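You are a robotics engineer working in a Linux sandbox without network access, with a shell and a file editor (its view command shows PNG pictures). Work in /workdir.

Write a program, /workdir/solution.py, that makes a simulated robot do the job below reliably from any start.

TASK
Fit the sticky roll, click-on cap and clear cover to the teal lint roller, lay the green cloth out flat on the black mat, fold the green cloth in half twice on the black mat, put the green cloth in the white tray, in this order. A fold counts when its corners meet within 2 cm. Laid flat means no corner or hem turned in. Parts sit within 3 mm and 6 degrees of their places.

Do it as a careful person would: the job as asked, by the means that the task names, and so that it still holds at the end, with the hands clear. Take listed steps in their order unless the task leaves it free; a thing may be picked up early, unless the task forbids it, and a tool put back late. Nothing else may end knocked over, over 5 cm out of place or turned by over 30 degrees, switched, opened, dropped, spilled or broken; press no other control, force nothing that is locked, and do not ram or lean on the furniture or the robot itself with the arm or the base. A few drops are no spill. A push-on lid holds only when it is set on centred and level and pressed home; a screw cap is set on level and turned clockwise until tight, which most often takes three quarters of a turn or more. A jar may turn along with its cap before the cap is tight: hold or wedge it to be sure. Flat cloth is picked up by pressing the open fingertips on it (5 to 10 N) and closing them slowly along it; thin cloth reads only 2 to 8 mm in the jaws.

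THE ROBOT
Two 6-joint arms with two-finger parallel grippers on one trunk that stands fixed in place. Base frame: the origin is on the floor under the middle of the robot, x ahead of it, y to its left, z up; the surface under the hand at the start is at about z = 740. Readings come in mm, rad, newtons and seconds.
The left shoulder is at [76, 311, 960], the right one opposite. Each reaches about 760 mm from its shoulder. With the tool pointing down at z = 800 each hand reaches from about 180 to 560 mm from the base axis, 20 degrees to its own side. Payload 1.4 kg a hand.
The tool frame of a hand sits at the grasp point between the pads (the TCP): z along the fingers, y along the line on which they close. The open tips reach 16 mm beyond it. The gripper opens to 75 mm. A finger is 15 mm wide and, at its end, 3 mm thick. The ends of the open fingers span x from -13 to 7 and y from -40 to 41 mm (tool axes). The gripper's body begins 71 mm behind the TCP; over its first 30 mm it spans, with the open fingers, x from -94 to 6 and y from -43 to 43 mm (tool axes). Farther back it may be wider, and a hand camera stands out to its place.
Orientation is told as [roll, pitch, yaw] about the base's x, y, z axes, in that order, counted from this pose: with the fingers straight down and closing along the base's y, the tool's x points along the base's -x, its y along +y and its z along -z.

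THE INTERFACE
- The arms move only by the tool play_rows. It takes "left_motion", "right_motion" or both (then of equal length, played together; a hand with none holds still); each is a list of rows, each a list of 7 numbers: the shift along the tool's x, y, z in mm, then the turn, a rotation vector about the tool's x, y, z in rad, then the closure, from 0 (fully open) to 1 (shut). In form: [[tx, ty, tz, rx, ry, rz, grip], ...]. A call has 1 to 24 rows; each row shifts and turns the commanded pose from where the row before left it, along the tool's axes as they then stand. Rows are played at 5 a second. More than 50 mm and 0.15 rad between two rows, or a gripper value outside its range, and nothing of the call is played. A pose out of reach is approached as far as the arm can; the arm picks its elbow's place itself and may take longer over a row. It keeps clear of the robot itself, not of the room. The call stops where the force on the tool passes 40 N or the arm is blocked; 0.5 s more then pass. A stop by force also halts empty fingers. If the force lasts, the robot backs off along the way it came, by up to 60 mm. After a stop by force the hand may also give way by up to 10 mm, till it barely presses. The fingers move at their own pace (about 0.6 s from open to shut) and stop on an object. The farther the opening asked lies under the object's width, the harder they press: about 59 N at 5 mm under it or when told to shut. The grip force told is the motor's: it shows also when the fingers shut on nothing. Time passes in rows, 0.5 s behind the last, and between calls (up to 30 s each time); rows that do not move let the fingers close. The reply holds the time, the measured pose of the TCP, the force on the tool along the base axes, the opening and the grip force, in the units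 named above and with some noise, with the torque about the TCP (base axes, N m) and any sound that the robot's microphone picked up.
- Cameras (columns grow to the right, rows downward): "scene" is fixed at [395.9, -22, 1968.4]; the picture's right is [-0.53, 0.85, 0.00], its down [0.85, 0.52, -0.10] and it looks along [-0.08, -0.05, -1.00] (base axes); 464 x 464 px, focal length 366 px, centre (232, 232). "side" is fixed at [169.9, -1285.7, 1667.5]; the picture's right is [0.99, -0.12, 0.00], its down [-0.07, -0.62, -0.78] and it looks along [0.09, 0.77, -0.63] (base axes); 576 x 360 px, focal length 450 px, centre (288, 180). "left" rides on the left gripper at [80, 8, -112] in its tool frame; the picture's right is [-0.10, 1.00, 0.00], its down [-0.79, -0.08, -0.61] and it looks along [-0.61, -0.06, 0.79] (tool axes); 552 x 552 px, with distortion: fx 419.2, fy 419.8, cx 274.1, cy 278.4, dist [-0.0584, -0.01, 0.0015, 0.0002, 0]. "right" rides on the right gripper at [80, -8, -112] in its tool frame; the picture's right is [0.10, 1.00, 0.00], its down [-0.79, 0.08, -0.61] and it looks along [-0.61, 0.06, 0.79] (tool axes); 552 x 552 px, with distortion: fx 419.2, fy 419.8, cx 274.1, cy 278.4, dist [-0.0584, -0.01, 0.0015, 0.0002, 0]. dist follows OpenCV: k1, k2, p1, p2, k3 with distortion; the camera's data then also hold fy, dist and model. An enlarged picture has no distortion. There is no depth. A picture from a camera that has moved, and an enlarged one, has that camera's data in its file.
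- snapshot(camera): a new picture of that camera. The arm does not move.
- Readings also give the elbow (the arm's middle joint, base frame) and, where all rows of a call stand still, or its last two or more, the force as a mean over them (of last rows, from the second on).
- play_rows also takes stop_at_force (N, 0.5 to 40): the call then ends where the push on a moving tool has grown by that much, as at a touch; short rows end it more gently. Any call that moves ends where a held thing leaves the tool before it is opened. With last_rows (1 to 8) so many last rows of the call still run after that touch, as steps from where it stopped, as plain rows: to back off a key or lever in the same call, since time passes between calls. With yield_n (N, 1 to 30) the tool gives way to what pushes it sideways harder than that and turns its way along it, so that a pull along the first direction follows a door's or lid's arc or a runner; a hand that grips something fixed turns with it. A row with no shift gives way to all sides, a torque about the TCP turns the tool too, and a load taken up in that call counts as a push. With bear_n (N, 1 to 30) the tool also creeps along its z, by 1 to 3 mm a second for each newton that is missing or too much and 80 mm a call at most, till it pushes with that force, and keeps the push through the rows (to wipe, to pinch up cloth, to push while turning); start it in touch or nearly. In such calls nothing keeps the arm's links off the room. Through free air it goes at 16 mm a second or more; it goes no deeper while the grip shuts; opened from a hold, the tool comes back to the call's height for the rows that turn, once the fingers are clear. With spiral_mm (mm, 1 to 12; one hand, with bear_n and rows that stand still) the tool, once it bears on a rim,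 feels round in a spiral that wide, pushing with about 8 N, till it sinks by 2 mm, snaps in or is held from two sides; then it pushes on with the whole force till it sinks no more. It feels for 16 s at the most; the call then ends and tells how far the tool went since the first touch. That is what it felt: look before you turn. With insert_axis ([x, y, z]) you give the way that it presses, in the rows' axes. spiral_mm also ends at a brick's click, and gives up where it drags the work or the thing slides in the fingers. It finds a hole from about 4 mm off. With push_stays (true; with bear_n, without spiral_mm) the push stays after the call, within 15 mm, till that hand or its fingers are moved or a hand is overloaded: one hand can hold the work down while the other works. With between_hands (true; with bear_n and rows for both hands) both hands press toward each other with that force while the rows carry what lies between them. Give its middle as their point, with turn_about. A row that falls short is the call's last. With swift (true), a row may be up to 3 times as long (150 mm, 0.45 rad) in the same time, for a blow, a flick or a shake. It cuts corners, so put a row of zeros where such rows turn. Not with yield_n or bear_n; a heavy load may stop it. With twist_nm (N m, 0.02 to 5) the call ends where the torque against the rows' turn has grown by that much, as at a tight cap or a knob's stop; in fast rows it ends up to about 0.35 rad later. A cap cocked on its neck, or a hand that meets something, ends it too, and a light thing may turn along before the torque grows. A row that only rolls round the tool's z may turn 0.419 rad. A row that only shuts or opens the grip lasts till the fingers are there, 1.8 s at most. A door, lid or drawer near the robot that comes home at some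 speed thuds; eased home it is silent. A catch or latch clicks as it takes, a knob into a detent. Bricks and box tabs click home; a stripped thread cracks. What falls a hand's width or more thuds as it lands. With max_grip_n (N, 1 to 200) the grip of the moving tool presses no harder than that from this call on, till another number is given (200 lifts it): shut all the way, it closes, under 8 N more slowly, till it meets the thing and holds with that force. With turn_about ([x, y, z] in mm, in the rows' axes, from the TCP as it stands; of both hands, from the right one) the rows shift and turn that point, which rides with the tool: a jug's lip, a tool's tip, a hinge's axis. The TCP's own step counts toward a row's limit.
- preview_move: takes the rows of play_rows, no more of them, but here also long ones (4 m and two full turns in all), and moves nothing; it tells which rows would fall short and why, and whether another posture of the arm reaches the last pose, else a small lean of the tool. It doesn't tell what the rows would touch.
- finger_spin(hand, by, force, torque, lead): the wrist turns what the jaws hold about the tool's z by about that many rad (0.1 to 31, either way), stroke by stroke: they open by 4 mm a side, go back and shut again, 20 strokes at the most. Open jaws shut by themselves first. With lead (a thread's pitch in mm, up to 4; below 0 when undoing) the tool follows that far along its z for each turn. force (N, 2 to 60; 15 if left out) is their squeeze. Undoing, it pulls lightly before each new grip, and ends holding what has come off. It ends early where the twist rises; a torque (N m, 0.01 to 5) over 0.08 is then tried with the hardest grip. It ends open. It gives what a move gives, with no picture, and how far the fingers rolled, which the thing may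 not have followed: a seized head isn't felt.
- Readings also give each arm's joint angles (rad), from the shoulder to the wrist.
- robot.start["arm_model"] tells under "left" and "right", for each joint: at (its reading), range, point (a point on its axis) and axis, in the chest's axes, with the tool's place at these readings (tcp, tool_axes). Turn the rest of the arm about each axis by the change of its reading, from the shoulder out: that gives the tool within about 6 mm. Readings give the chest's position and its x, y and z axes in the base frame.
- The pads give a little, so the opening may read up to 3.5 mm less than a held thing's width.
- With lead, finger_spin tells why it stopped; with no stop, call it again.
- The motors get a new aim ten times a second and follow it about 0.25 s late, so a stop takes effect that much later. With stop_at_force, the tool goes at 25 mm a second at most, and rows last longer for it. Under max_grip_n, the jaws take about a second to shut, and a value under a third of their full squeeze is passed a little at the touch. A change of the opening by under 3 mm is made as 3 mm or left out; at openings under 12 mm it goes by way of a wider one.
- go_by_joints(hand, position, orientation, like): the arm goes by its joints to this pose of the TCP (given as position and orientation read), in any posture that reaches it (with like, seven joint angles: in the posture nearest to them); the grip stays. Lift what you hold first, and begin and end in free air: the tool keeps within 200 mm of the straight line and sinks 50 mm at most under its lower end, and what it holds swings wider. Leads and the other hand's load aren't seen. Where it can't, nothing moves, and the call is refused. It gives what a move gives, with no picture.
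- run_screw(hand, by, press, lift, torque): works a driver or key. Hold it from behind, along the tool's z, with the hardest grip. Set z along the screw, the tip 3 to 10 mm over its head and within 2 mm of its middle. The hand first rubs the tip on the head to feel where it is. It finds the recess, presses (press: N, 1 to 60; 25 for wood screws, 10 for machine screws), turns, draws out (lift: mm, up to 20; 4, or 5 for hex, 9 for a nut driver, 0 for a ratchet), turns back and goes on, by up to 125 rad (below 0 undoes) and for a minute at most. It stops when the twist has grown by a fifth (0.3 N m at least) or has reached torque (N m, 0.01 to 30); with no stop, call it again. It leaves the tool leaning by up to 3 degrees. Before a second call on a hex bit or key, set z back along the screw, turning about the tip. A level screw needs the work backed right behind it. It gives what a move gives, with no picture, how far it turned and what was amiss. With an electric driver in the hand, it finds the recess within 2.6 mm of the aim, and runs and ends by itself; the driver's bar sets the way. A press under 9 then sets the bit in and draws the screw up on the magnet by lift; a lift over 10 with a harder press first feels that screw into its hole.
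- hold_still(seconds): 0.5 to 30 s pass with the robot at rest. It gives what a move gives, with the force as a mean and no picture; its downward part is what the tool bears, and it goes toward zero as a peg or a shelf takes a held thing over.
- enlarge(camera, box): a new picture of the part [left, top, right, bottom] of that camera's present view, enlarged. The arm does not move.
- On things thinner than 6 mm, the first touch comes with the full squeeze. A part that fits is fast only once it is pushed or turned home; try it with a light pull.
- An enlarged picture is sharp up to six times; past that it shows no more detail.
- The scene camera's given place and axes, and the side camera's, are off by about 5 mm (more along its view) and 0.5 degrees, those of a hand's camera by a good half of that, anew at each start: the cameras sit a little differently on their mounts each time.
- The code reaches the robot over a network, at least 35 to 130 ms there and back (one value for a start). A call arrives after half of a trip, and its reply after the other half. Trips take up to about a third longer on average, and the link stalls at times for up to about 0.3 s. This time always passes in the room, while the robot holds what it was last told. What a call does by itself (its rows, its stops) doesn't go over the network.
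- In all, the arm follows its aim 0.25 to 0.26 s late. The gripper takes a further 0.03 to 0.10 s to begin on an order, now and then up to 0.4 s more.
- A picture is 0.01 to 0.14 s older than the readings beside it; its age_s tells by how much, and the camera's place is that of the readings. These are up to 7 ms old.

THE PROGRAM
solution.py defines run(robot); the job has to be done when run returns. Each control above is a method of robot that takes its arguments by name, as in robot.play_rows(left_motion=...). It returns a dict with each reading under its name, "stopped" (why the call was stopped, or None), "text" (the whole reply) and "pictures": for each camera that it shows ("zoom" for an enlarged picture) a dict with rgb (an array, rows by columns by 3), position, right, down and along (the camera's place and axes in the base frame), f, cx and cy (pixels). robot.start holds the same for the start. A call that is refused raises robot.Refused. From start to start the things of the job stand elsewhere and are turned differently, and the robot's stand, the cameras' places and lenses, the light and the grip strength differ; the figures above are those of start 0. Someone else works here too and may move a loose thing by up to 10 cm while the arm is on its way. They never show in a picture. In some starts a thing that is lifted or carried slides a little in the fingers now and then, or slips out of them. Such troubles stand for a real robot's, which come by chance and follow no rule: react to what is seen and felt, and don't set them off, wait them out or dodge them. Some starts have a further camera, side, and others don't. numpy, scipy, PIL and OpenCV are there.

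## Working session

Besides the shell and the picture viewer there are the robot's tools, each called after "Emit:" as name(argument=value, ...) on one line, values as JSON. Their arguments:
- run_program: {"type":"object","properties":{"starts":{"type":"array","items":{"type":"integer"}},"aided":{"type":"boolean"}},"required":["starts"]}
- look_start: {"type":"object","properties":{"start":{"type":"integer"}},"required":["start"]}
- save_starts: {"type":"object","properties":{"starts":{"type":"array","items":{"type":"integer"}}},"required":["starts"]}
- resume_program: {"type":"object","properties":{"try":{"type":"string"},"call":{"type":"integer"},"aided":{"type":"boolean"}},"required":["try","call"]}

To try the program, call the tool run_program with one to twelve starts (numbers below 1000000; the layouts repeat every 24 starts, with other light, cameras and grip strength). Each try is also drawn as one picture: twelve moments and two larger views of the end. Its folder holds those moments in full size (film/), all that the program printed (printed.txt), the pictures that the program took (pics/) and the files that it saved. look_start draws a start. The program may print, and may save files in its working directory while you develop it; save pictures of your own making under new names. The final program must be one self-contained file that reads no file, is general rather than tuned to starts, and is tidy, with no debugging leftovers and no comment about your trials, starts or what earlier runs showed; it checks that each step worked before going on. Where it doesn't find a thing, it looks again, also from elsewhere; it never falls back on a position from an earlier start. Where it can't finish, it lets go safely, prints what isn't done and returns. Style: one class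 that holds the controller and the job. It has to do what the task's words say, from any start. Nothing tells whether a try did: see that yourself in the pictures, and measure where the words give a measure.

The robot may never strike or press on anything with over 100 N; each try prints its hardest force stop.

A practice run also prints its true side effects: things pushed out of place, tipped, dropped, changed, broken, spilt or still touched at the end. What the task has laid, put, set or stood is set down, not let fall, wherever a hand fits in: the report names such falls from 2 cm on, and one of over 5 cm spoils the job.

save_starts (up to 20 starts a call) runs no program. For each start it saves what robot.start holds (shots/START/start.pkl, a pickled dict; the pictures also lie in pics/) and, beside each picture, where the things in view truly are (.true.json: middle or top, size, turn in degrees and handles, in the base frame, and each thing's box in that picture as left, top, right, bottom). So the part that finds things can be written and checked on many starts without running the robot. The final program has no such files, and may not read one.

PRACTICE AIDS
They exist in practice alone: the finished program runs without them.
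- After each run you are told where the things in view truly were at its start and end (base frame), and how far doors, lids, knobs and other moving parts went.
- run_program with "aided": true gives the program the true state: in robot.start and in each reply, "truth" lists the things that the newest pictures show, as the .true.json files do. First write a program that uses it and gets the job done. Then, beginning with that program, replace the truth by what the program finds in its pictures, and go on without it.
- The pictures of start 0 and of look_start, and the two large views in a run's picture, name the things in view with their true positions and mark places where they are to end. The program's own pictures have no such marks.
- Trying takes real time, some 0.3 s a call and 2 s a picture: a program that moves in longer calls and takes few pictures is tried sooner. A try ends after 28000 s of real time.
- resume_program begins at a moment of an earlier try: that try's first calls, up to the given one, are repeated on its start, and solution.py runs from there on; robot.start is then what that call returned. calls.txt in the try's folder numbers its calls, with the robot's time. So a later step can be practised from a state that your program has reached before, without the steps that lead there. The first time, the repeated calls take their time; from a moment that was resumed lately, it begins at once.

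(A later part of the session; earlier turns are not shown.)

Emit:
run_program(starts=[2,4,5,7,8,10], aided=true)

```text
start 2: the program ran to its end; ended at 471 s after 274 calls; force stops 0; side effects: none; picture: runs/019_start2/film.png
truly, at the start (base frame, mm): teal lint roller middle [486.0, 203.0, 832.0], turned 127.0 degrees; sticky roll middle [593.0, 225.0, 790.0], turned -106.0 degrees; clear cover middle [513.0, 314.0, 800.0], turned -78.0 degrees; click-on cap middle [681.0, 181.0, 746.0], turned -32.0 degrees; green cloth middle [346.0, 246.0, 764.0], its own corners [[261.0, 278.0, 743.0], [341.0, 206.0, 741.0], [277.0, 197.0, 757.0], [433.0, 372.0, 745.0]], 22% lying open; black mat top [475.0, -105.0, 740.0], turned -90.0 degrees; cloth tray top [385.0, -485.0, 744.0], turned -90.0 degrees
truly, at the end (base frame, mm): teal lint roller middle [552.0, 564.0, 766.0], turned 117.0 degrees; sticky roll middle [593.0, 225.0, 790.0], turned -106.0 degrees; clear cover middle [513.0, 314.0, 800.0], turned -78.0 degrees; click-on cap middle [681.0, 181.0, 746.0], turned -32.0 degrees; green cloth middle [346.0, 246.0, 764.0], its own corners [[261.0, 278.0, 743.0], [341.0, 206.0, 741.0], [277.0, 197.0, 757.0], [433.0, 372.0, 745.0]], 22% lying open; black mat top [475.0, -105.0, 740.0], turned -90.0 degrees; cloth tray top [385.0, -485.0, 744.0], turned -90.0 degrees; white tray middle [385.0, -485.0, 752.0], turned -90.0 degrees
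Trouble: the left arm was stopped on its way: stopped in row 15 (left hand): the held thing left the tool; the commanded pose is now the measured one
Trouble: the roller slipped out of the fingers
Trouble: the roller is not to be seen
Trouble: the roller is not to be seen
Trouble: the roller is not to be seen
Trouble: the roller is not to be seen
Trouble: the roller is not to be seen
Trouble: the roller is not to be seen
Trouble: the roller is not to be seen
Trouble: the roller is not to be seen
Trouble: the roller is not to be seen
Trouble: the roller is not to be seen
Trouble: the roller is not to be seen
Trouble: the roller is not to be seen
Trouble: the roller is not to be seen
Trouble: the roller is not to be seen
Traceback (most recent call last):
  File "solution.py", line 1365, in run
    try: j=begin(robot); f(j)
                         ~^^^
  File "solution.py", line 1383, in run
    def run(j): j.assemble(); j.park()
                ~~~~~~~~~~^^
  File "solution.py", line 1283, in assemble
    raise Trouble("the lint roller could not be put together")
<run_path>.Trouble: the lint roller could not be put together

start 4: the program ran to its end; ended at 316 s after 201 calls; force stops 0; side effects: none; picture: runs/019_start4/film.png
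truly, at the start (base frame, mm): teal lint roller middle [469.0, 142.0, 832.0], turned -165.0 degrees; sticky roll middle [498.0, 253.0, 790.0], turned 178.0 degrees; clear cover middle [700.0, 204.0, 800.0], turned 6.0 degrees; click-on cap middle [621.0, 195.0, 746.0], turned -82.0 degrees; green cloth middle [335.0, 234.0, 764.0], its own corners [[251.0, 278.0, 752.0], [326.0, 193.0, 741.0], [267.0, 188.0, 768.0], [415.0, 364.0, 744.0]], 22% lying open; black mat top [475.0, -155.0, 740.0], turned -90.0 degrees; cloth tray top [385.0, -535.0, 744.0], turned -90.0 degrees
truly, at the end (base frame, mm): teal lint roller middle [437.0, 526.0, 832.0], turned -111.0 degrees; sticky roll middle [437.0, 526.0, 864.0], turned -126.0 degrees; clear cover middle [437.0, 526.0, 874.0], turned 63.0 degrees; click-on cap middle [437.0, 526.0, 921.0], turned -37.0 degrees; green cloth middle [335.0, 234.0, 764.0], its own corners [[251.0, 278.0, 752.0], [326.0, 193.0, 741.0], [267.0, 188.0, 768.0], [415.0, 364.0, 744.0]], 22% lying open; black mat top [475.0, -155.0, 740.0], turned -90.0 degrees; cloth tray top [385.0, -535.0, 744.0], turned -90.0 degrees; white tray middle [385.0, -535.0, 752.0], turned -90.0 degrees

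start 5: the program ran to its end; ended at 295 s after 179 calls; force stops 0; side effects: none; picture: runs/019_start5/film.png
truly, at the start (base frame, mm): teal lint roller middle [486.0, 171.0, 832.0], turned 166.0 degrees; sticky roll middle [618.0, 232.0, 790.0], turned -179.0 degrees; clear cover middle [587.0, 115.0, 800.0], turned 163.0 degrees; click-on cap middle [444.0, 322.0, 746.0], turned -166.0 degrees; green cloth middle [308.0, 102.0, 764.0], its own corners [[216.0, 128.0, 755.0], [301.0, 65.0, 742.0], [248.0, 45.0, 769.0], [390.0, 229.0, 743.0]], 23% lying open; black mat top [425.0, -205.0, 740.0], turned -90.0 degrees; cloth tray top [335.0, -585.0, 744.0], turned -90.0 degrees
truly, at the end (base frame, mm): teal lint roller middle [406.0, 552.0, 832.0], turned -138.0 degrees; sticky roll middle [406.0, 551.0, 864.0], turned -116.0 degrees; clear cover middle [407.0, 551.0, 874.0], turned -123.0 degrees; click-on cap middle [406.0, 552.0, 921.0], turned -131.0 degrees; green cloth middle [308.0, 102.0, 764.0], its own corners [[216.0, 128.0, 755.0], [301.0, 65.0, 742.0], [248.0, 45.0, 769.0], [390.0, 229.0, 743.0]], 23% lying open; black mat top [425.0, -205.0, 740.0], turned -90.0 degrees; cloth tray top [335.0, -585.0, 744.0], turned -90.0 degrees; white tray middle [335.0, -585.0, 752.0], turned -90.0 degrees

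start 7: the program ran to its end; ended at 304 s after 186 calls; force stops 0; side effects: none; picture: runs/019_start7/film.png
truly, at the start (base frame, mm): teal lint roller middle [426.0, 212.0, 832.0], turned -102.0 degrees; sticky roll middle [699.0, 214.0, 790.0], turned -99.0 degrees; clear cover middle [478.0, 319.0, 800.0], turned 89.0 degrees; click-on cap middle [589.0, 167.0, 746.0], turned -170.0 degrees; green cloth middle [298.0, 323.0, 763.0], its own corners [[213.0, 367.0, 758.0], [284.0, 287.0, 742.0], [217.0, 294.0, 761.0], [384.0, 453.0, 743.0]], 22% lying open; black mat top [425.0, -105.0, 740.0], turned -90.0 degrees; cloth tray top [335.0, -485.0, 744.0], turned -90.0 degrees
truly, at the end (base frame, mm): teal lint roller middle [388.0, 594.0, 832.0], turned -46.0 degrees; sticky roll middle [389.0, 595.0, 864.0], turned -32.0 degrees; clear cover middle [390.0, 595.0, 874.0], turned 145.0 degrees; click-on cap middle [388.0, 594.0, 921.0], turned -112.0 degrees; green cloth middle [298.0, 323.0, 763.0], its own corners [[213.0, 367.0, 758.0], [284.0, 287.0, 742.0], [217.0, 294.0, 761.0], [384.0, 453.0, 743.0]], 22% lying open; black mat top [425.0, -105.0, 740.0], turned -90.0 degrees; cloth tray top [335.0, -485.0, 744.0], turned -90.0 degrees; white tray middle [335.0, -485.0, 752.0], turned -90.0 degrees

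start 8: the program ran to its end; ended at 254 s after 162 calls; force stops 0; side effects: none; picture: runs/019_start8/film.png
truly, at the start (base frame, mm): teal lint roller middle [581.0, 288.0, 832.0], turned -22.0 degrees; sticky roll middle [482.0, 260.0, 790.0], turned -81.0 degrees; clear cover middle [427.0, 149.0, 800.0], turned -14.0 degrees; click-on cap middle [653.0, 90.0, 746.0], turned 79.0 degrees; green cloth middle [293.0, 196.0, 762.0], its own corners [[194.0, 216.0, 742.0], [297.0, 154.0, 742.0], [231.0, 134.0, 766.0], [365.0, 337.0, 745.0]], 24% lying open; black mat top [425.0, -205.0, 740.0], turned -90.0 degrees; cloth tray top [335.0, -585.0, 744.0], turned -90.0 degrees
truly, at the end (base frame, mm): teal lint roller middle [580.0, 288.0, 832.0], turned -20.0 degrees; sticky roll middle [579.0, 288.0, 864.0], turned -54.0 degrees; clear cover middle [579.0, 288.0, 874.0], turned 29.0 degrees; click-on cap middle [580.0, 288.0, 921.0], turned 116.0 degrees; green cloth middle [293.0, 196.0, 762.0], its own corners [[194.0, 216.0, 742.0], [297.0, 154.0, 742.0], [231.0, 134.0, 766.0], [365.0, 337.0, 745.0]], 24% lying open; black mat top [425.0, -205.0, 740.0], turned -90.0 degrees; cloth tray top [335.0, -585.0, 744.0], turned -90.0 degrees; white tray middle [335.0, -585.0, 752.0], turned -90.0 degrees

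start 10: the program ran to its end; ended at 294 s after 201 calls; force stops 0; side effects: none; picture: runs/019_start10/film.png
truly, at the start (base frame, mm): teal lint roller middle [704.0, 245.0, 832.0], turned -62.0 degrees; sticky roll middle [409.0, 236.0, 790.0], turned -163.0 degrees; clear cover middle [560.0, 373.0, 800.0], turned 46.0 degrees; click-on cap middle [554.0, 166.0, 746.0], turned -78.0 degrees; green cloth middle [298.0, 296.0, 764.0], its own corners [[204.0, 338.0, 767.0], [288.0, 255.0, 742.0], [229.0, 246.0, 757.0], [365.0, 434.0, 746.0]], 23% lying open; black mat top [425.0, -105.0, 740.0], turned -90.0 degrees; cloth tray top [335.0, -485.0, 744.0], turned -90.0 degrees
truly, at the end (base frame, mm): teal lint roller middle [392.0, 603.0, 832.0], turned -13.0 degrees; sticky roll middle [392.0, 603.0, 864.0], turned -91.0 degrees; clear cover middle [393.0, 604.0, 874.0], turned 98.0 degrees; click-on cap middle [392.0, 603.0, 921.0], turned -19.0 degrees; green cloth middle [298.0, 296.0, 764.0], its own corners [[204.0, 338.0, 767.0], [288.0, 255.0, 742.0], [229.0, 246.0, 757.0], [365.0, 434.0, 746.0]], 23% lying open; black mat top [425.0, -105.0, 740.0], turned -90.0 degrees; cloth tray top [335.0, -485.0, 744.0], turned -90.0 degrees; white tray middle [335.0, -485.0, 752.0], turned -90.0 degrees
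```

```bash
cd /workdir; grep -v "^      \[" runs/019_start2/log.txt | cut -c1-200 | head -16; sed -n 58,75p runs/019_start2/calls.txt | cut -c1-150; for s in 4 5 7 8 10; do echo "== $s"; grep -v "^      \[" runs/019_start$s/log.txt | grep "lower_on\|inspect\|height\|took\|heard\|stopp\|REF" | cut -c1-95 | sed 's/hold u,y,v//; s/ {.*//' | tr '\n' ';'; echo; done
```

```text
#6 t=10 survey missing [] {'roller': array([478., 193., 740.]), 'roll': array([585., 215., 740.]), 'cap': array([673., 169., 740.]), 'cover': array([506., 303., 740.])}
checkpoint cal at call 59
#60 t=113 survey missing [] {'roller': array([491., 199., 740.]), 'roll': array([599., 221., 740.]), 'cap': array([687., 176., 740.]), 'cover': array([520., 309., 740.])}
#63 t=127 measure left roller [490.8 199.1 739.7] 0.84 [-1.7  0.1]
#67 t=135 took roller 33.5 hold u,y,v [ -3.6   0.  146. ] tilt 24.9 roll 0.0
  #68 play_rows t=144.8: heard: thud | stopped in row 15 (left hand): the held thing left the tool; the commanded pose is now the measured one
#69 t=146 withdraw
#71 t=148 measure scene cover [519.8 309.2 740. ] 0.56 [-0.3 -0.6]
#72 t=148 survey missing [] {'roll': array([599., 221., 740.]), 'cap': array([687., 176., 740.]), 'cover': array([520., 310., 740.])}
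#74 t=153 withdraw
#76 t=156 measure scene roller [604.5 608.7 740. ] 0.32 [44.  49.1]
#77 t=156 measure scene roller [605.2 608.3 740. ] 0.23 [44.7 48.8]
#77 t=156 measure scene roller [495.9 514.9 740. ] 0.23 [-64.7 -44.6]
#77 t=156 measure scene roller [499.2 548.1 740. ] 0.22 [-61.4 -11.5]
#77 t=156 measure scene roller [512.  521.6 740. ] 0.25 [-48.5 -37.9]
#77 t=156 measure scene cover [519.9 309.2 740. ] 0.59 [-0.2 -0.6]
58 110.0 s play_rows
59 113.2 s play_rows
60 119.5 s enlarge
61 123.4 s play_rows
62 127.2 s play_rows
63 127.3 s enlarge
64 129.6 s play_rows
65 132.2 s play_rows
66 133.3 s play_rows
67 134.7 s play_rows
68 144.8 s play_rows
69 145.6 s go_by_joints
70 148.4 s play_rows
71 148.5 s enlarge
72 150.4 s enlarge
73 153.4 s play_rows
74 153.4 s enlarge
75 156.3 s play_rows
== 4
#68 t=126 took roller 33.4  [ -3.2   0.  147.1] tilt 24.7 roll 0.0;#70 t=137 inspect [71.6 71.6]  [ -3.9   0.2 147. ] tilt 24.9 roll -0.7;#85 t=162 took roll 46.0  [-1.   0.  69.1] tilt 25.1 roll 0.0;#87 t=173 inspect [82.1 81.6]  [-1.9 -0.  69.9] tilt 25.3 roll 0.0;#106 t=190 lower_on True;#113 t=199 height roll 0.30447184666479643;#125 t=220 took cap 41.0  [-7.3  0.  16.6] tilt 40.0 roll 0.0;#127 t=224 inspect [100. 100.]  [-6.6  0.1 16.5] tilt 39.8 roll 0.0;#138 t=233 lower_on True;  #141 play_rows t=236.7: heard: snap;#146 t=242 height cap -0.16090384475103292;#156 t=259 took cover 53.2  [-0.5  0.  87.5] tilt 50.3 roll 0.0;#158 t=262 inspect [64.2 57. ]  [ 0.3  0.3 86.9] tilt 50.1 roll -0.1;#172 t=276 lower_on False;#174 t=285 inspect [65.9 49.4]  [ 0.8  0.2 86.7] tilt 50.3 roll -0.3;#193 t=302 lower_on True;#200 t=309 height cover 0.10386556396667856;
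== 5
#65 t=129 took roller 33.6  [ -3.5   0.  145.7] tilt 24.7 roll 0.0;#67 t=138 inspect [75.1 72.3]  [ -4.1   0.1 145.4] tilt 24.9 roll -0.8;#80 t=163 took roll 45.6  [-1.9  0.  69.3] tilt 30.1 roll 0.0;#82 t=171 inspect [83.5 83. ]  [-2.4 -0.1 69.3] tilt 30.0 roll -0.5;#101 t=189 lower_on True;#108 t=197 height roll 0.21469464533890914;#120 t=216 took cap 40.8  [-5.9  0.  18.3] tilt 24.6 roll 0.0;#122 t=223 inspect [100. 100.]  [-5.5 -0.  19.2] tilt 24.5 roll -0.1;#133 t=233 lower_on True;  #136 play_rows t=235.7: heard: snap;#141 t=242 height cap -0.1891971850976688;#150 t=259 took cover 53.6  [-0.   0.  87.9] tilt 30.5 roll 0.0;#152 t=267 inspect [80.5 79.5]  [-0.5 -0.  88.3] tilt 29.9 roll -0.5;#171 t=284 lower_on True;#178 t=292 height cover 0.156188801551707;
== 7
#68 t=138 took roller 33.9  [ -4.    0.  143.9] tilt 24.3 roll 0.0;#70 t=148 inspect [48.1 77.4]  [ -6.    0.1 143.3] tilt 28.0 roll -0.6;#85 t=175 took roll 46.2  [-1.9  0.  67.9] tilt 45.1 roll 0.0;#87 t=185 inspect [96.3 96.3]  [-1.3 -0.  68. ] tilt 45.4 roll 0.0;#106 t=203 lower_on True;#113 t=211 height roll 0.11069342385269465;#126 t=233 took cap 41.4  [-5.6  0.  16.8] tilt 25.3 roll 0.0;#128 t=236 inspect [98.3 94.8]  [-4.9  0.  16.7] tilt 25.1 roll 0.0;#139 t=247 lower_on True;  #141 play_rows t=248.9: heard: snap;#146 t=255 height cap -0.10422405613110186;#157 t=272 took cover 53.4  [-2.5  0.  85.1] tilt 24.8 roll 0.0;#159 t=275 inspect [80.9 79.7]  [-1.9  0.  85.2] tilt 24.4 roll -0.4;#178 t=293 lower_on True;#185 t=302 height cover 0.30320885421554067;
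== 8
#65 t=122 took roll 45.8  [-1.4  0.  69. ] tilt 29.9 roll 0.0;#67 t=129 inspect [75.5 59.9]  [-2.5  0.  69.5] tilt 29.9 roll 0.1;#86 t=147 lower_on True;#93 t=155 height roll 0.13973834457897283;#103 t=178 took cap 41.2  [-6.8  0.  16.5] tilt 35.3 roll 0.0;#105 t=180 inspect [94.8 94.8]  [-6.8  0.  16.2] tilt 35.3 roll -0.0;#116 t=190 lower_on True;  #118 play_rows t=192.1: heard: snap;#123 t=198 height cap -0.15299304699090044;#133 t=216 took cover 53.4  [-2.3  0.  85.4] tilt 34.5 roll 0.0;#135 t=225 inspect [42.5 56.1]  [-13.    0.   97.9] tilt 40.4 roll 0.3;#154 t=242 lower_on True;#161 t=250 height cover -0.5512977956637997;
== 10
#68 t=118 took roller 33.2  [ -2.6   0.  146.9] tilt 54.6 roll 0.0;#70 t=121 inspect [88.1 75.5]  [ -2.3   0.1 147.4] tilt 55.0 roll -0.0;#84 t=145 took roll 46.2  [-1.7  0.  66.1] tilt 24.7 roll 0.0;#86 t=157 inspect [83. 83.]  [-2.3  0.1 65.8] tilt 25.0 roll -0.0;#105 t=174 lower_on True;#112 t=182 height roll 0.1841372235903691;#125 t=201 took cap 41.1  [-7.7  0.  17. ] tilt 24.8 roll 0.0;#127 t=210 inspect [98.3 98.3]  [-7.8  0.1 17.4] tilt 24.9 roll -0.1;#139 t=222 lower_on False;#141 t=223 inspect [31.  94.8]  [-9.4  0.1 15.8] tilt 35.2 roll -0.4;#152 t=233 lower_on True;  #154 play_rows t=234.9: heard: snap;#159 t=240 height cap -0.07774005377837057;#172 t=258 took cover 53.5  [-1.4  0.  86.9] tilt 29.8 roll 0.0;#174 t=267 inspect [83.1 83.1]  [-1.6  0.1 87.3] tilt 29.5 roll -0.2;#193 t=284 lower_on True;#200 t=292 height cover 0.3544462382967595;
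```

View /workdir/runs/019_start2/film.png

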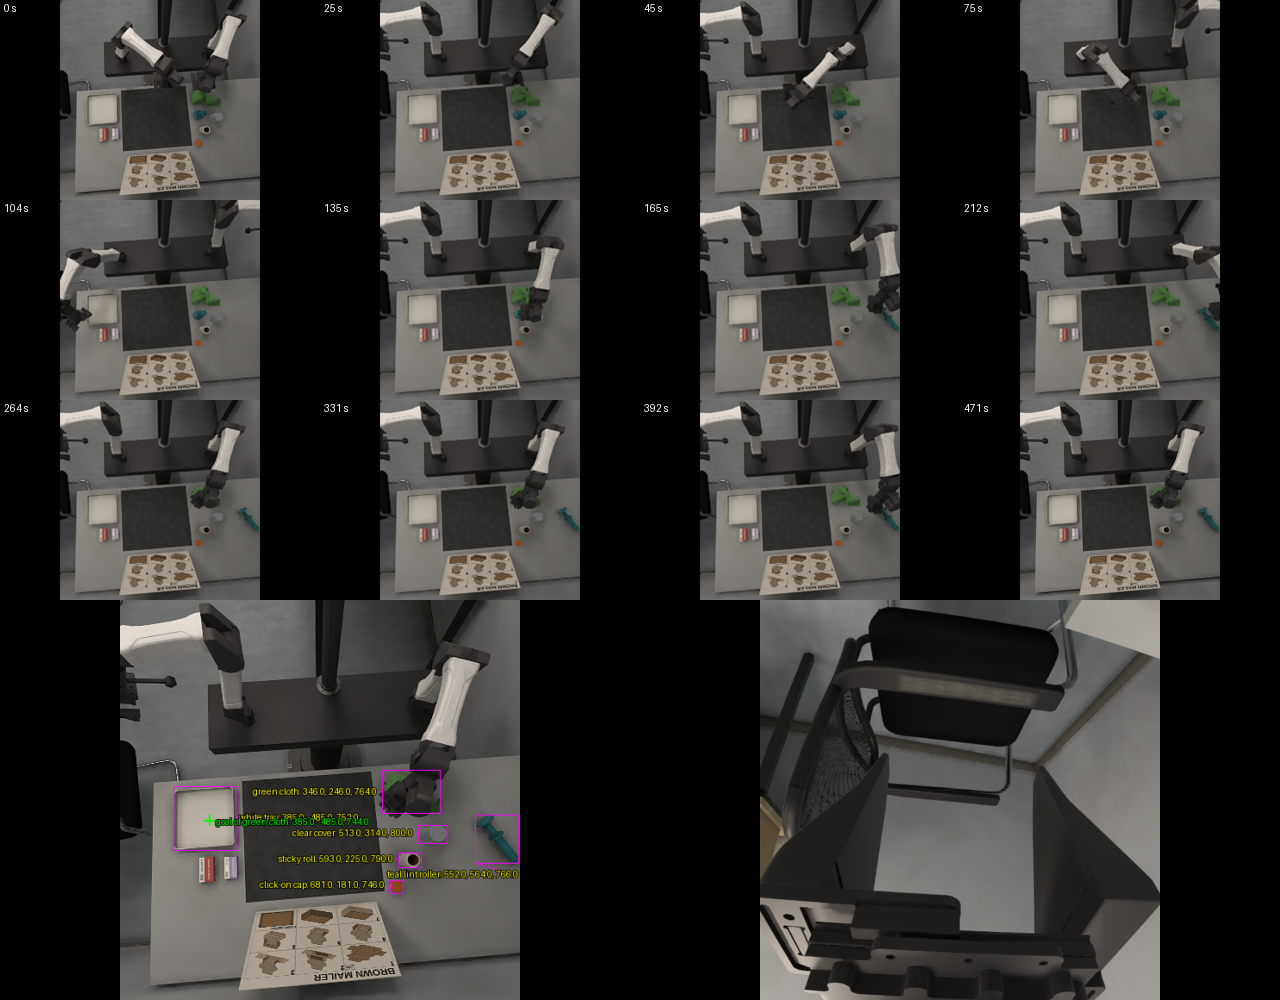

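```bash
cd /workdir && ls . src dev && wc -l src/* && cat src/a_head.py
```

```text
.:
__pycache__
build.sh
dev
pics
runs
shots
solution.py
src
start0

dev:
cal1.py
cal2.py
cal3.py
cal4.py
cal5.py
cal6.npy
cal6.py
cal7.py
clkit.py
const.py
dbg.py
exp_a.py
exp_asm1.py
exp_cal.py
exp_cal2.py
exp_cl1.py
exp_cl2.py
exp_data.py
exp_id.py
exp_trim.py
exp_zone.py
fing.py
fit1.py
id.py
kin.py
lag.py
m0.png
m1.png
mont.py
o1.py
o2.py
off.py
ov.py
sv.py
t.png
tile.py
tr.py
tr_asm.py
u.py
x.py

src:
a_head.py
b_parts.py
c_ctrl.py
d_roller.py
  340 src/a_head.py
  209 src/b_parts.py
  405 src/c_ctrl.py
  353 src/d_roller.py
 1307 total
"""Assembles a lint roller, then spreads, folds and stows a cloth with two soft arms.

Lengths are in mm, angles in rad, poses are 4 x 4 matrices in the base frame.
"""
import cv2
import numpy as np
from scipy import ndimage, optimize
from scipy.spatial.transform import Rotation

deg = np.radians
UP = np.array([0.0, 0.0, 1.0])
HANDS = ("left", "right")
SIDE = {"left": 1.0, "right": -1.0}

# The arms. Joint order: base, shoulder, elbow, wrist pitch, wrist yaw, roll.
TOOL_DOWN = np.diag([-1.0, 1.0, -1.0])
TOOL_AHEAD = np.array([[0.0, 0.0, 1.0], [0.0, 1.0, 0.0], [-1.0, 0.0, 0.0]])
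LINKS = np.array([[20.0, 0, 0], [0, 0, 264.0], [245.0, 0, 60.0], [74.0, 0, 0]])
WRIST_TO_TCP = np.array([44.0, 0.0, 166.3])
JOINT_LOW = np.array([-2.4, -0.55, -1.10, -1.47, -1.45, -1.98])
JOINT_HIGH = np.array([2.4, 2.0, 1.40, 1.47, 1.45, 1.98])
STIFFNESS = np.array([75e3, 75e3, 75e3, 17e3, 17e3, 17e3])  # N mm per rad
FRICTION_LAG = deg([0.25, 0.72, 0.42, 0.35, 0.30, 0.32])
MOTOR_PLAY = deg([0.16, 0.05, 0.01, 0.02, 0.06, 0.04])  # the link trails the motor
WEIGHT_PLAY = deg([0.0, 0.05, 0.0, 0.13, 0.08, 0.07])  # the link hangs on one flank of its gears
FLEX = deg([0.0, 0.05, 0.0, 0.25, 0.36, 0.0])  # per N m
OPENING = 75.0
TIP = 16.0
GENTLE_GRIP, FIRM_GRIP = 10.0, 28.0  # N

# Straight pieces of a finger's outline as its camera sees it: two ends and the way outward,
# each as (x, distance from the pad's face, z).
FINGER_EDGES = np.array([
    [[4.6, 0.4, 16.0], [4.6, 1.2, 16.0], [1, 0, 1]],
    [[4.0, 4.7, 12.0], [5.0, 7.4, -8.0], [0, 1, 0]],
    [[6.0, 10.1, -19.0], [6.0, 19.8, -42.0], [0, 1, 0]],
    [[-2.9, 0.0, 14.5], [-7.0, 0.0, 11.0], [0, -1, 0]],
    [[-15.9, 0.0, 1.0], [-37.2, 0.0, -32.0], [0, -1, 0]]])

TABLE = 740.0
MAT_SIZE = np.array([440.0, 490.0])
TABLE_LOW, TABLE_HIGH = np.array([-240.0, -560.0]), np.array([450.0, 900.0])  # from the mat's middle


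class Trouble(Exception):
    """A step of the job could not be done."""


# ---------------------------------------------------------------- geometry

def unit(vectors):
    vectors = np.asarray(vectors, float)
    return vectors / np.maximum(np.linalg.norm(vectors, axis=-1, keepdims=True), 1e-9)


def turn(axis, angle):
    """Rotation matrices about the x, y or z axis (0, 1, 2)."""
    angle = np.asarray(angle, float)
    i, j = (axis + 1) % 3, (axis + 2) % 3
    matrix = np.zeros(angle.shape + (3, 3))
    matrix[..., axis, axis] = 1.0
    matrix[..., i, i] = matrix[..., j, j] = np.cos(angle)
    matrix[..., j, i] = np.sin(angle)
    matrix[..., i, j] = -np.sin(angle)
    return matrix


def make_pose(position, rotation):
    position, rotation = np.asarray(position, float), np.asarray(rotation, float)
    pose = np.zeros(np.broadcast_shapes(position.shape[:-1], rotation.shape[:-2]) + (4, 4))
    pose[..., :3, :3], pose[..., :3, 3], pose[..., 3, 3] = rotation, position, 1.0
    return pose


def small_pose(shift_and_turn):
    return make_pose(shift_and_turn[..., :3], Rotation.from_rotvec(shift_and_turn[..., 3:]).as_matrix())


def tool_pose(position, yaw, tilt, roll=0.0):
    """The tool at a point, its fingers leaning by `tilt` from straight down toward `yaw`."""
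    return make_pose(position, turn(2, yaw) @ turn(1, -np.asarray(tilt)) @ turn(0, roll) @ TOOL_DOWN)


def shifted(pose, shift):
    return make_pose(pose[..., :3, 3] + shift, pose[..., :3, :3])


def backed(pose, distance):
    """A tool pose drawn back along the fingers."""
    return shifted(pose, -distance * pose[..., :3, 2])


def transform(pose, points):
    return np.asarray(points, float) @ np.swapaxes(pose[..., :3, :3], -1, -2) + pose[..., None, :3, 3]


def rotation_between(start, end):
    """The rotation vector from one pose to another, in the axes of the first."""
    return Rotation.from_matrix(start[:3, :3].T @ end[:3, :3]).as_rotvec()


def blend(start, end, fractions):
    """Poses on the straight way between two poses."""
    fractions = np.asarray(fractions, float)[:, None]
    turns = Rotation.from_rotvec(fractions * rotation_between(start, end)).as_matrix()
    return make_pose(start[:3, 3] + fractions * (end[:3, 3] - start[:3, 3]), start[:3, :3] @ turns)


def along_polyline(corners, fractions):
    """Points at given fractions of each side of an open polyline, with the sides' directions."""
    sides = np.diff(corners, axis=0)
    points = corners[:-1, None] + np.asarray(fractions)[None, :, None] * sides[:, None]
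    return points.reshape(-1, corners.shape[1]), np.repeat(unit(sides), len(fractions), axis=0)


def robust_fit(misfits, start, rounds=4, soft=1.5):
    """Parameters that make the misfits small, outliers aside; each is expected to be 0 +- 1."""
    values, identity = np.array(start, float), np.eye(len(start))
    for _ in range(rounds):
        base = misfits(values)
        slopes = np.column_stack([(misfits(values + 1e-3 * step) - base) / 1e-3 for step in identity])
        change = np.zeros(len(values))
        for _ in range(6):
            weighted = slopes.T / (1.0 + ((base + slopes @ change) / soft) ** 2)
            change = -np.linalg.solve(weighted @ slopes + identity, weighted @ base + values)
        values = values + change
    return values


# ---------------------------------------------------------------- kinematics

def arm_base(hand):
    return np.array([60.0, 300.0 * SIDE[hand], 960.0])


def bearing(hand, place):
    """The direction in which an arm reaches for a place."""
    away = np.asarray(place)[..., :2] - arm_base(hand)[:2]
    return np.arctan2(away[..., 1], away[..., 0])


def arm_chain(hand, joints):
    """Tool pose, the places of base, shoulder, elbow, wrist pitch and wrist, and the joint axes."""
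    joints = np.asarray(joints, float)
    swing = turn(2, joints[..., 0])
    pitches = np.cumsum(joints[..., 1:4], axis=-1)
    frames = [swing] + [swing @ turn(1, pitches[..., i]) for i in range(3)]
    places = [np.broadcast_to(arm_base(hand), joints.shape[:-1] + (3,))]
    for frame, link in zip(frames, LINKS):
        places.append(places[-1] + frame @ link)
    rotation = frames[3] @ turn(2, joints[..., 4]) @ turn(0, joints[..., 5]) @ TOOL_AHEAD
    axes = [swing[..., 2]] + [swing[..., 1]] * 3 + [frames[3][..., 2], rotation[..., 2]]
    pose = make_pose(places[4] + rotation @ WRIST_TO_TCP, rotation)
    return pose, np.stack(places, axis=-2), np.stack(axes, axis=-2)


def forward(hand, joints):
    return arm_chain(hand, joints)[0]


def inverse(hand, pose):
    """Joint angles for tool poses; a pose out of reach gives a stretched elbow."""
    rotation = pose[..., :3, :3]
    wrist = pose[..., :3, 3] - rotation @ WRIST_TO_TCP - arm_base(hand)
    swing = np.arctan2(wrist[..., 1], wrist[..., 0])
    local = turn(2, -swing) @ rotation @ TOOL_AHEAD.T
    pitch = np.arctan2(-local[..., 2, 0], local[..., 0, 0])
    yaw = np.arcsin(np.clip(local[..., 1, 0], -1, 1))
    roll = np.arctan2(-local[..., 1, 2], local[..., 1, 1])
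    out = np.hypot(wrist[..., 0], wrist[..., 1]) - LINKS[0, 0] - LINKS[3, 0] * np.cos(pitch)
    high = wrist[..., 2] + LINKS[3, 0] * np.sin(pitch)
    upper, fore = np.linalg.norm(LINKS[1:3], axis=1)
    bend = np.arccos(np.clip((out ** 2 + high ** 2 - upper ** 2 - fore ** 2) / (2 * upper * fore), -1, 1))
    shoulder = np.arctan2(out, high) - np.arctan2(fore * np.sin(bend), upper + fore * np.cos(bend))
    elbow = bend - np.arctan2(LINKS[2, 0], LINKS[2, 2])
    return np.stack([swing, shoulder, elbow, pitch - shoulder - elbow, yaw, roll], axis=-1)


def jacobian(hand, joints):
    """Shift of the TCP for each radian of each joint, one row a joint."""
    pose, places, axes = arm_chain(hand, joints)
    return np.cross(axes, pose[..., None, :3, 3] - places[..., [0, 1, 2, 3, 4, 4], :])


def sag(hand, joints):
    """How far the arm's weight turns each link away from its motor."""
    pose, places, axes = arm_chain(hand, joints)
    masses = [(places[..., 1:3, :].mean(axis=-2), 1.2, 1), (places[..., 2:4, :].mean(axis=-2), 1.0, 2),
              (places[..., 4, :], 0.85, 3), (transform(pose, [[-40, 0, -90]])[..., 0, :], 0.7, 5)]
    torques = np.zeros(axes.shape[:-1])
    for centre, mass, last in masses:
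        levers = centre[..., None, :] - places[..., [0, 1, 2, 3, 4, 4], :]
        torques += np.sum(np.cross(levers, -0.00981 * mass * UP) * axes, axis=-1) * (np.arange(6) <= last)
    return FLEX * torques + WEIGHT_PLAY * np.tanh(torques / 0.05)


def base_error(hand, shift_and_turn):
    """The motion that takes an arm from its nominal place to its true one."""
    base = arm_base(hand)
    return shifted(small_pose(shift_and_turn), base) @ make_pose(-base, np.eye(3))


def hand_spheres(width):
    """The gripper with its camera as spheres (x, y, z, radius) in the tool frame."""
    spheres = [(80, 0, -114, 22), (55, 0, -117, 11), (30, 0, -119, 9), (5, 0, -121, 9),
               (-44, 0, -115, 35), (-44, 0, -150, 35), (-44, 0, -185, 35), (-86, 0, -105, 18)]
    spheres += [(x, y, -86, 15) for x in (-8, -35, -62, -82) for y in (-31, 0, 31)]
    for z, thick, xs in ((12, 4, (2, -4)), (0, 8, (2, -12)), (-15, 12, (0, -16, -30)),
                         (-32, 18, (-3, -25, -48)), (-50, 24, (-6, -30, -55, -80)),
                         (-68, 26, (-7, -35, -62, -82))):
        spheres += [(x, side * (width + thick) / 2, z, thick / 2) for x in xs for side in (-1, 1)]
    return np.array(spheres, float)


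def arm_spheres(hand, joints, in_hand):
    """Centres and radii of spheres that cover the arm and those given in the tool frame."""
    pose, places, axes = arm_chain(hand, joints)
    shoulder, elbow, pitch, wrist = (places[..., i, :] for i in range(1, 5))
    links = [(wrist + 62 * axes[..., 4, :], 42), (pitch, 42), (elbow, 52)]
    links += [(elbow + (pitch - elbow) * t, 42) for t in (0.2, 0.4, 0.6, 0.8)]
    links += [(shoulder + (elbow - shoulder) * t, 40) for t in (0.4, 0.7)]
    centres = np.concatenate([transform(pose, in_hand[:, :3]),
                              np.stack([centre for centre, _ in links], axis=-2)], axis=-2)
    return centres, np.concatenate([in_hand[:, 3], [radius for _, radius in links]])


# ---------------------------------------------------------------- pictures

def camera_pose(picture):
    axes = np.column_stack([picture["right"], picture["down"], picture["along"]])
    return make_pose(picture["position"], Rotation.from_matrix(axes).as_matrix())


def project(view, points, pose=None):
    """Pixel places of points; those behind the camera come out far off the picture."""
    pose = view["pose"] if pose is None else pose
    local = (np.asarray(points, float) - pose[:3, 3]) @ pose[:3, :3]
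    depth = local[..., 2:]
    return np.where(depth > 5.0, view["f"] * local[..., :2] / np.maximum(depth, 5.0) + view["centre"], -1e4)


def rays(view, pixels):
    flat = (np.asarray(pixels, float) - view["centre"]) / view["f"]
    return unit(np.concatenate([flat, np.ones(flat.shape[:-1] + (1,))], axis=-1) @ view["pose"][:3, :3].T)


def at_height(view, pixels, z):
    """The points at height z that are seen at these pixels."""
    origin, directions = view["pose"][:3, 3], rays(view, pixels)
    return origin + directions * (np.asarray(z)[..., None] - origin[2]) / np.minimum(directions[..., 2:], -1e-3)


def sample(image, pixels, outside=np.nan):
    return ndimage.map_coordinates(image, [pixels[..., 1] - 0.5, pixels[..., 0] - 0.5], order=1, cval=outside)


def brightness(view, blur=1.0):
    return ndimage.gaussian_filter(np.log(view["rgb"].astype(np.float32).mean(axis=2) + 8.0), blur)


def plan_image(view, low, high, z, step):
    """The picture drawn on the level plane at height z; rows run along x, columns along y."""
    xs, ys = np.arange(low[0], high[0], step), np.arange(low[1], high[1], step)
    grid = np.stack(np.broadcast_arrays(xs[:, None], ys[None, :], z), axis=-1)
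    pixels = (project(view, grid) - 0.5).astype(np.float32)
    return cv2.remap(view["rgb"], pixels[..., 0], pixels[..., 1], cv2.INTER_LINEAR)


def outward_normals(view, points, tangents, outward):
    """Pixel places of outline points, and the outline's outward normals in the picture."""
    pixels = project(view, points)
    along = unit(project(view, points + 0.2 * tangents) - pixels)
    normals = np.column_stack([-along[:, 1], along[:, 0]])
    facing = np.sum((project(view, points + 0.2 * outward) - pixels) * normals, axis=1)
    return pixels, normals * np.where(facing < 0, -1.0, 1.0)[:, None]


def rising_edges(image, pixels, normals, reach, least, share=0.0):
    """The first rise of `image` along each normal that has a share of the steepest one there.

    Returns the places of the rises and which of them were found.
    """
    steps = np.arange(-reach, reach + 0.25, 0.5)
    profile = sample(image, pixels[:, None] + steps[None, :, None] * normals[:, None])
    rise = np.nan_to_num(profile[:, 4:] - profile[:, :-4], nan=-1.0)
    columns, rows = np.arange(rise.shape[1]), np.arange(len(rise))
    first = (rise > np.maximum(least, share * rise.max(axis=1, keepdims=True))).argmax(axis=1)[:, None]
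    peak = np.where((columns >= first) & (columns < first + 10), rise, -1.0).argmax(axis=1)
    inner = np.clip(peak, 1, len(columns) - 2)
    before, top, after = (rise[rows, inner + k] for k in (-1, 0, 1))
    found = (top > least) & (peak == inner) & (before > 0) & (after > 0)
    fine = np.clip((before - after) / (2 * np.minimum(before - 2 * top + after, -1e-6)), -1, 1)
    return pixels + (steps[inner + 2] + 0.5 * fine)[:, None] * normals, found


def finger_outline(width):
    """Points on the outline of both fingers in the tool frame, with tangents and outward ways."""
    parts = []
    for mirror in ([1, -1, 1], [1, 1, 1]):
        for edge in FINGER_EDGES:
            points, tangents = along_polyline((edge[:2] + [0, width / 2, 0]) * mirror, np.linspace(0, 1, 4))
            parts.append((points, tangents, np.tile(edge[2] * mirror, (len(points), 1))))
    return [np.concatenate(column) for column in zip(*parts)]


def mat_outline(mat, count=40):
    """Points on the edge of a mat given as (x, y, yaw), with tangents and outward ways."""
    square = np.array([[-1, -1, 0], [1, -1, 0], [1, 1, 0], [-1, 1, 0], [-1, -1, 0]]) * np.append(MAT_SIZE / 2, 0)
    corners = square @ turn(2, mat[2]).T + [mat[0], mat[1], TABLE]
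    points, tangents = along_polyline(corners, np.linspace(0.02, 0.98, count))
    return points, tangents, np.cross(tangents, UP)


def gripper_mask(view, width):
    """The pixels of a hand camera's picture that its own gripper may cover."""
    mask = np.zeros(view["rgb"].shape[:2], np.uint8)
    finger = np.array([[8, -2, 19], [8, 7, 19], [-13, -2, 11], [8, 11, -12], [-50, -2, -45],
                       [8, -2, -72], [8, 28, -50], [8, 28, -75]]) + [0, width / 2, 0]
    body = np.array([[x, y, z] for x in (-60, 8) for y in (-70, 70) for z in (-63, -105)])
    for solid in (finger, finger * [1, -1, 1], body):
        outline = cv2.convexHull(project(view, solid, view["mount"]).astype(np.int32))
        cv2.fillConvexPoly(mask, outline, 1)
    return mask


def in_sight(mask, pixels, border=4):
    """Which pixels lie in the picture and off the mask."""
    height, width = mask.shape
    inside = np.all((pixels > border) & (pixels < [width - border, height - border]), axis=-1)
    index = np.where(inside[..., None], pixels, 0).astype(int)
    return inside & (mask[index[..., 1], index[..., 0]] == 0)


def blobs(mask, least):
    """The connected patches of a mask that have at least so many pixels, largest first."""
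    _, labels, stats, _ = cv2.connectedComponentsWithStats(mask.astype(np.uint8))
    order = np.argsort(-stats[1:, cv2.CC_STAT_AREA]) + 1
    return [labels == label for label in order if stats[label, cv2.CC_STAT_AREA] >= least]
```

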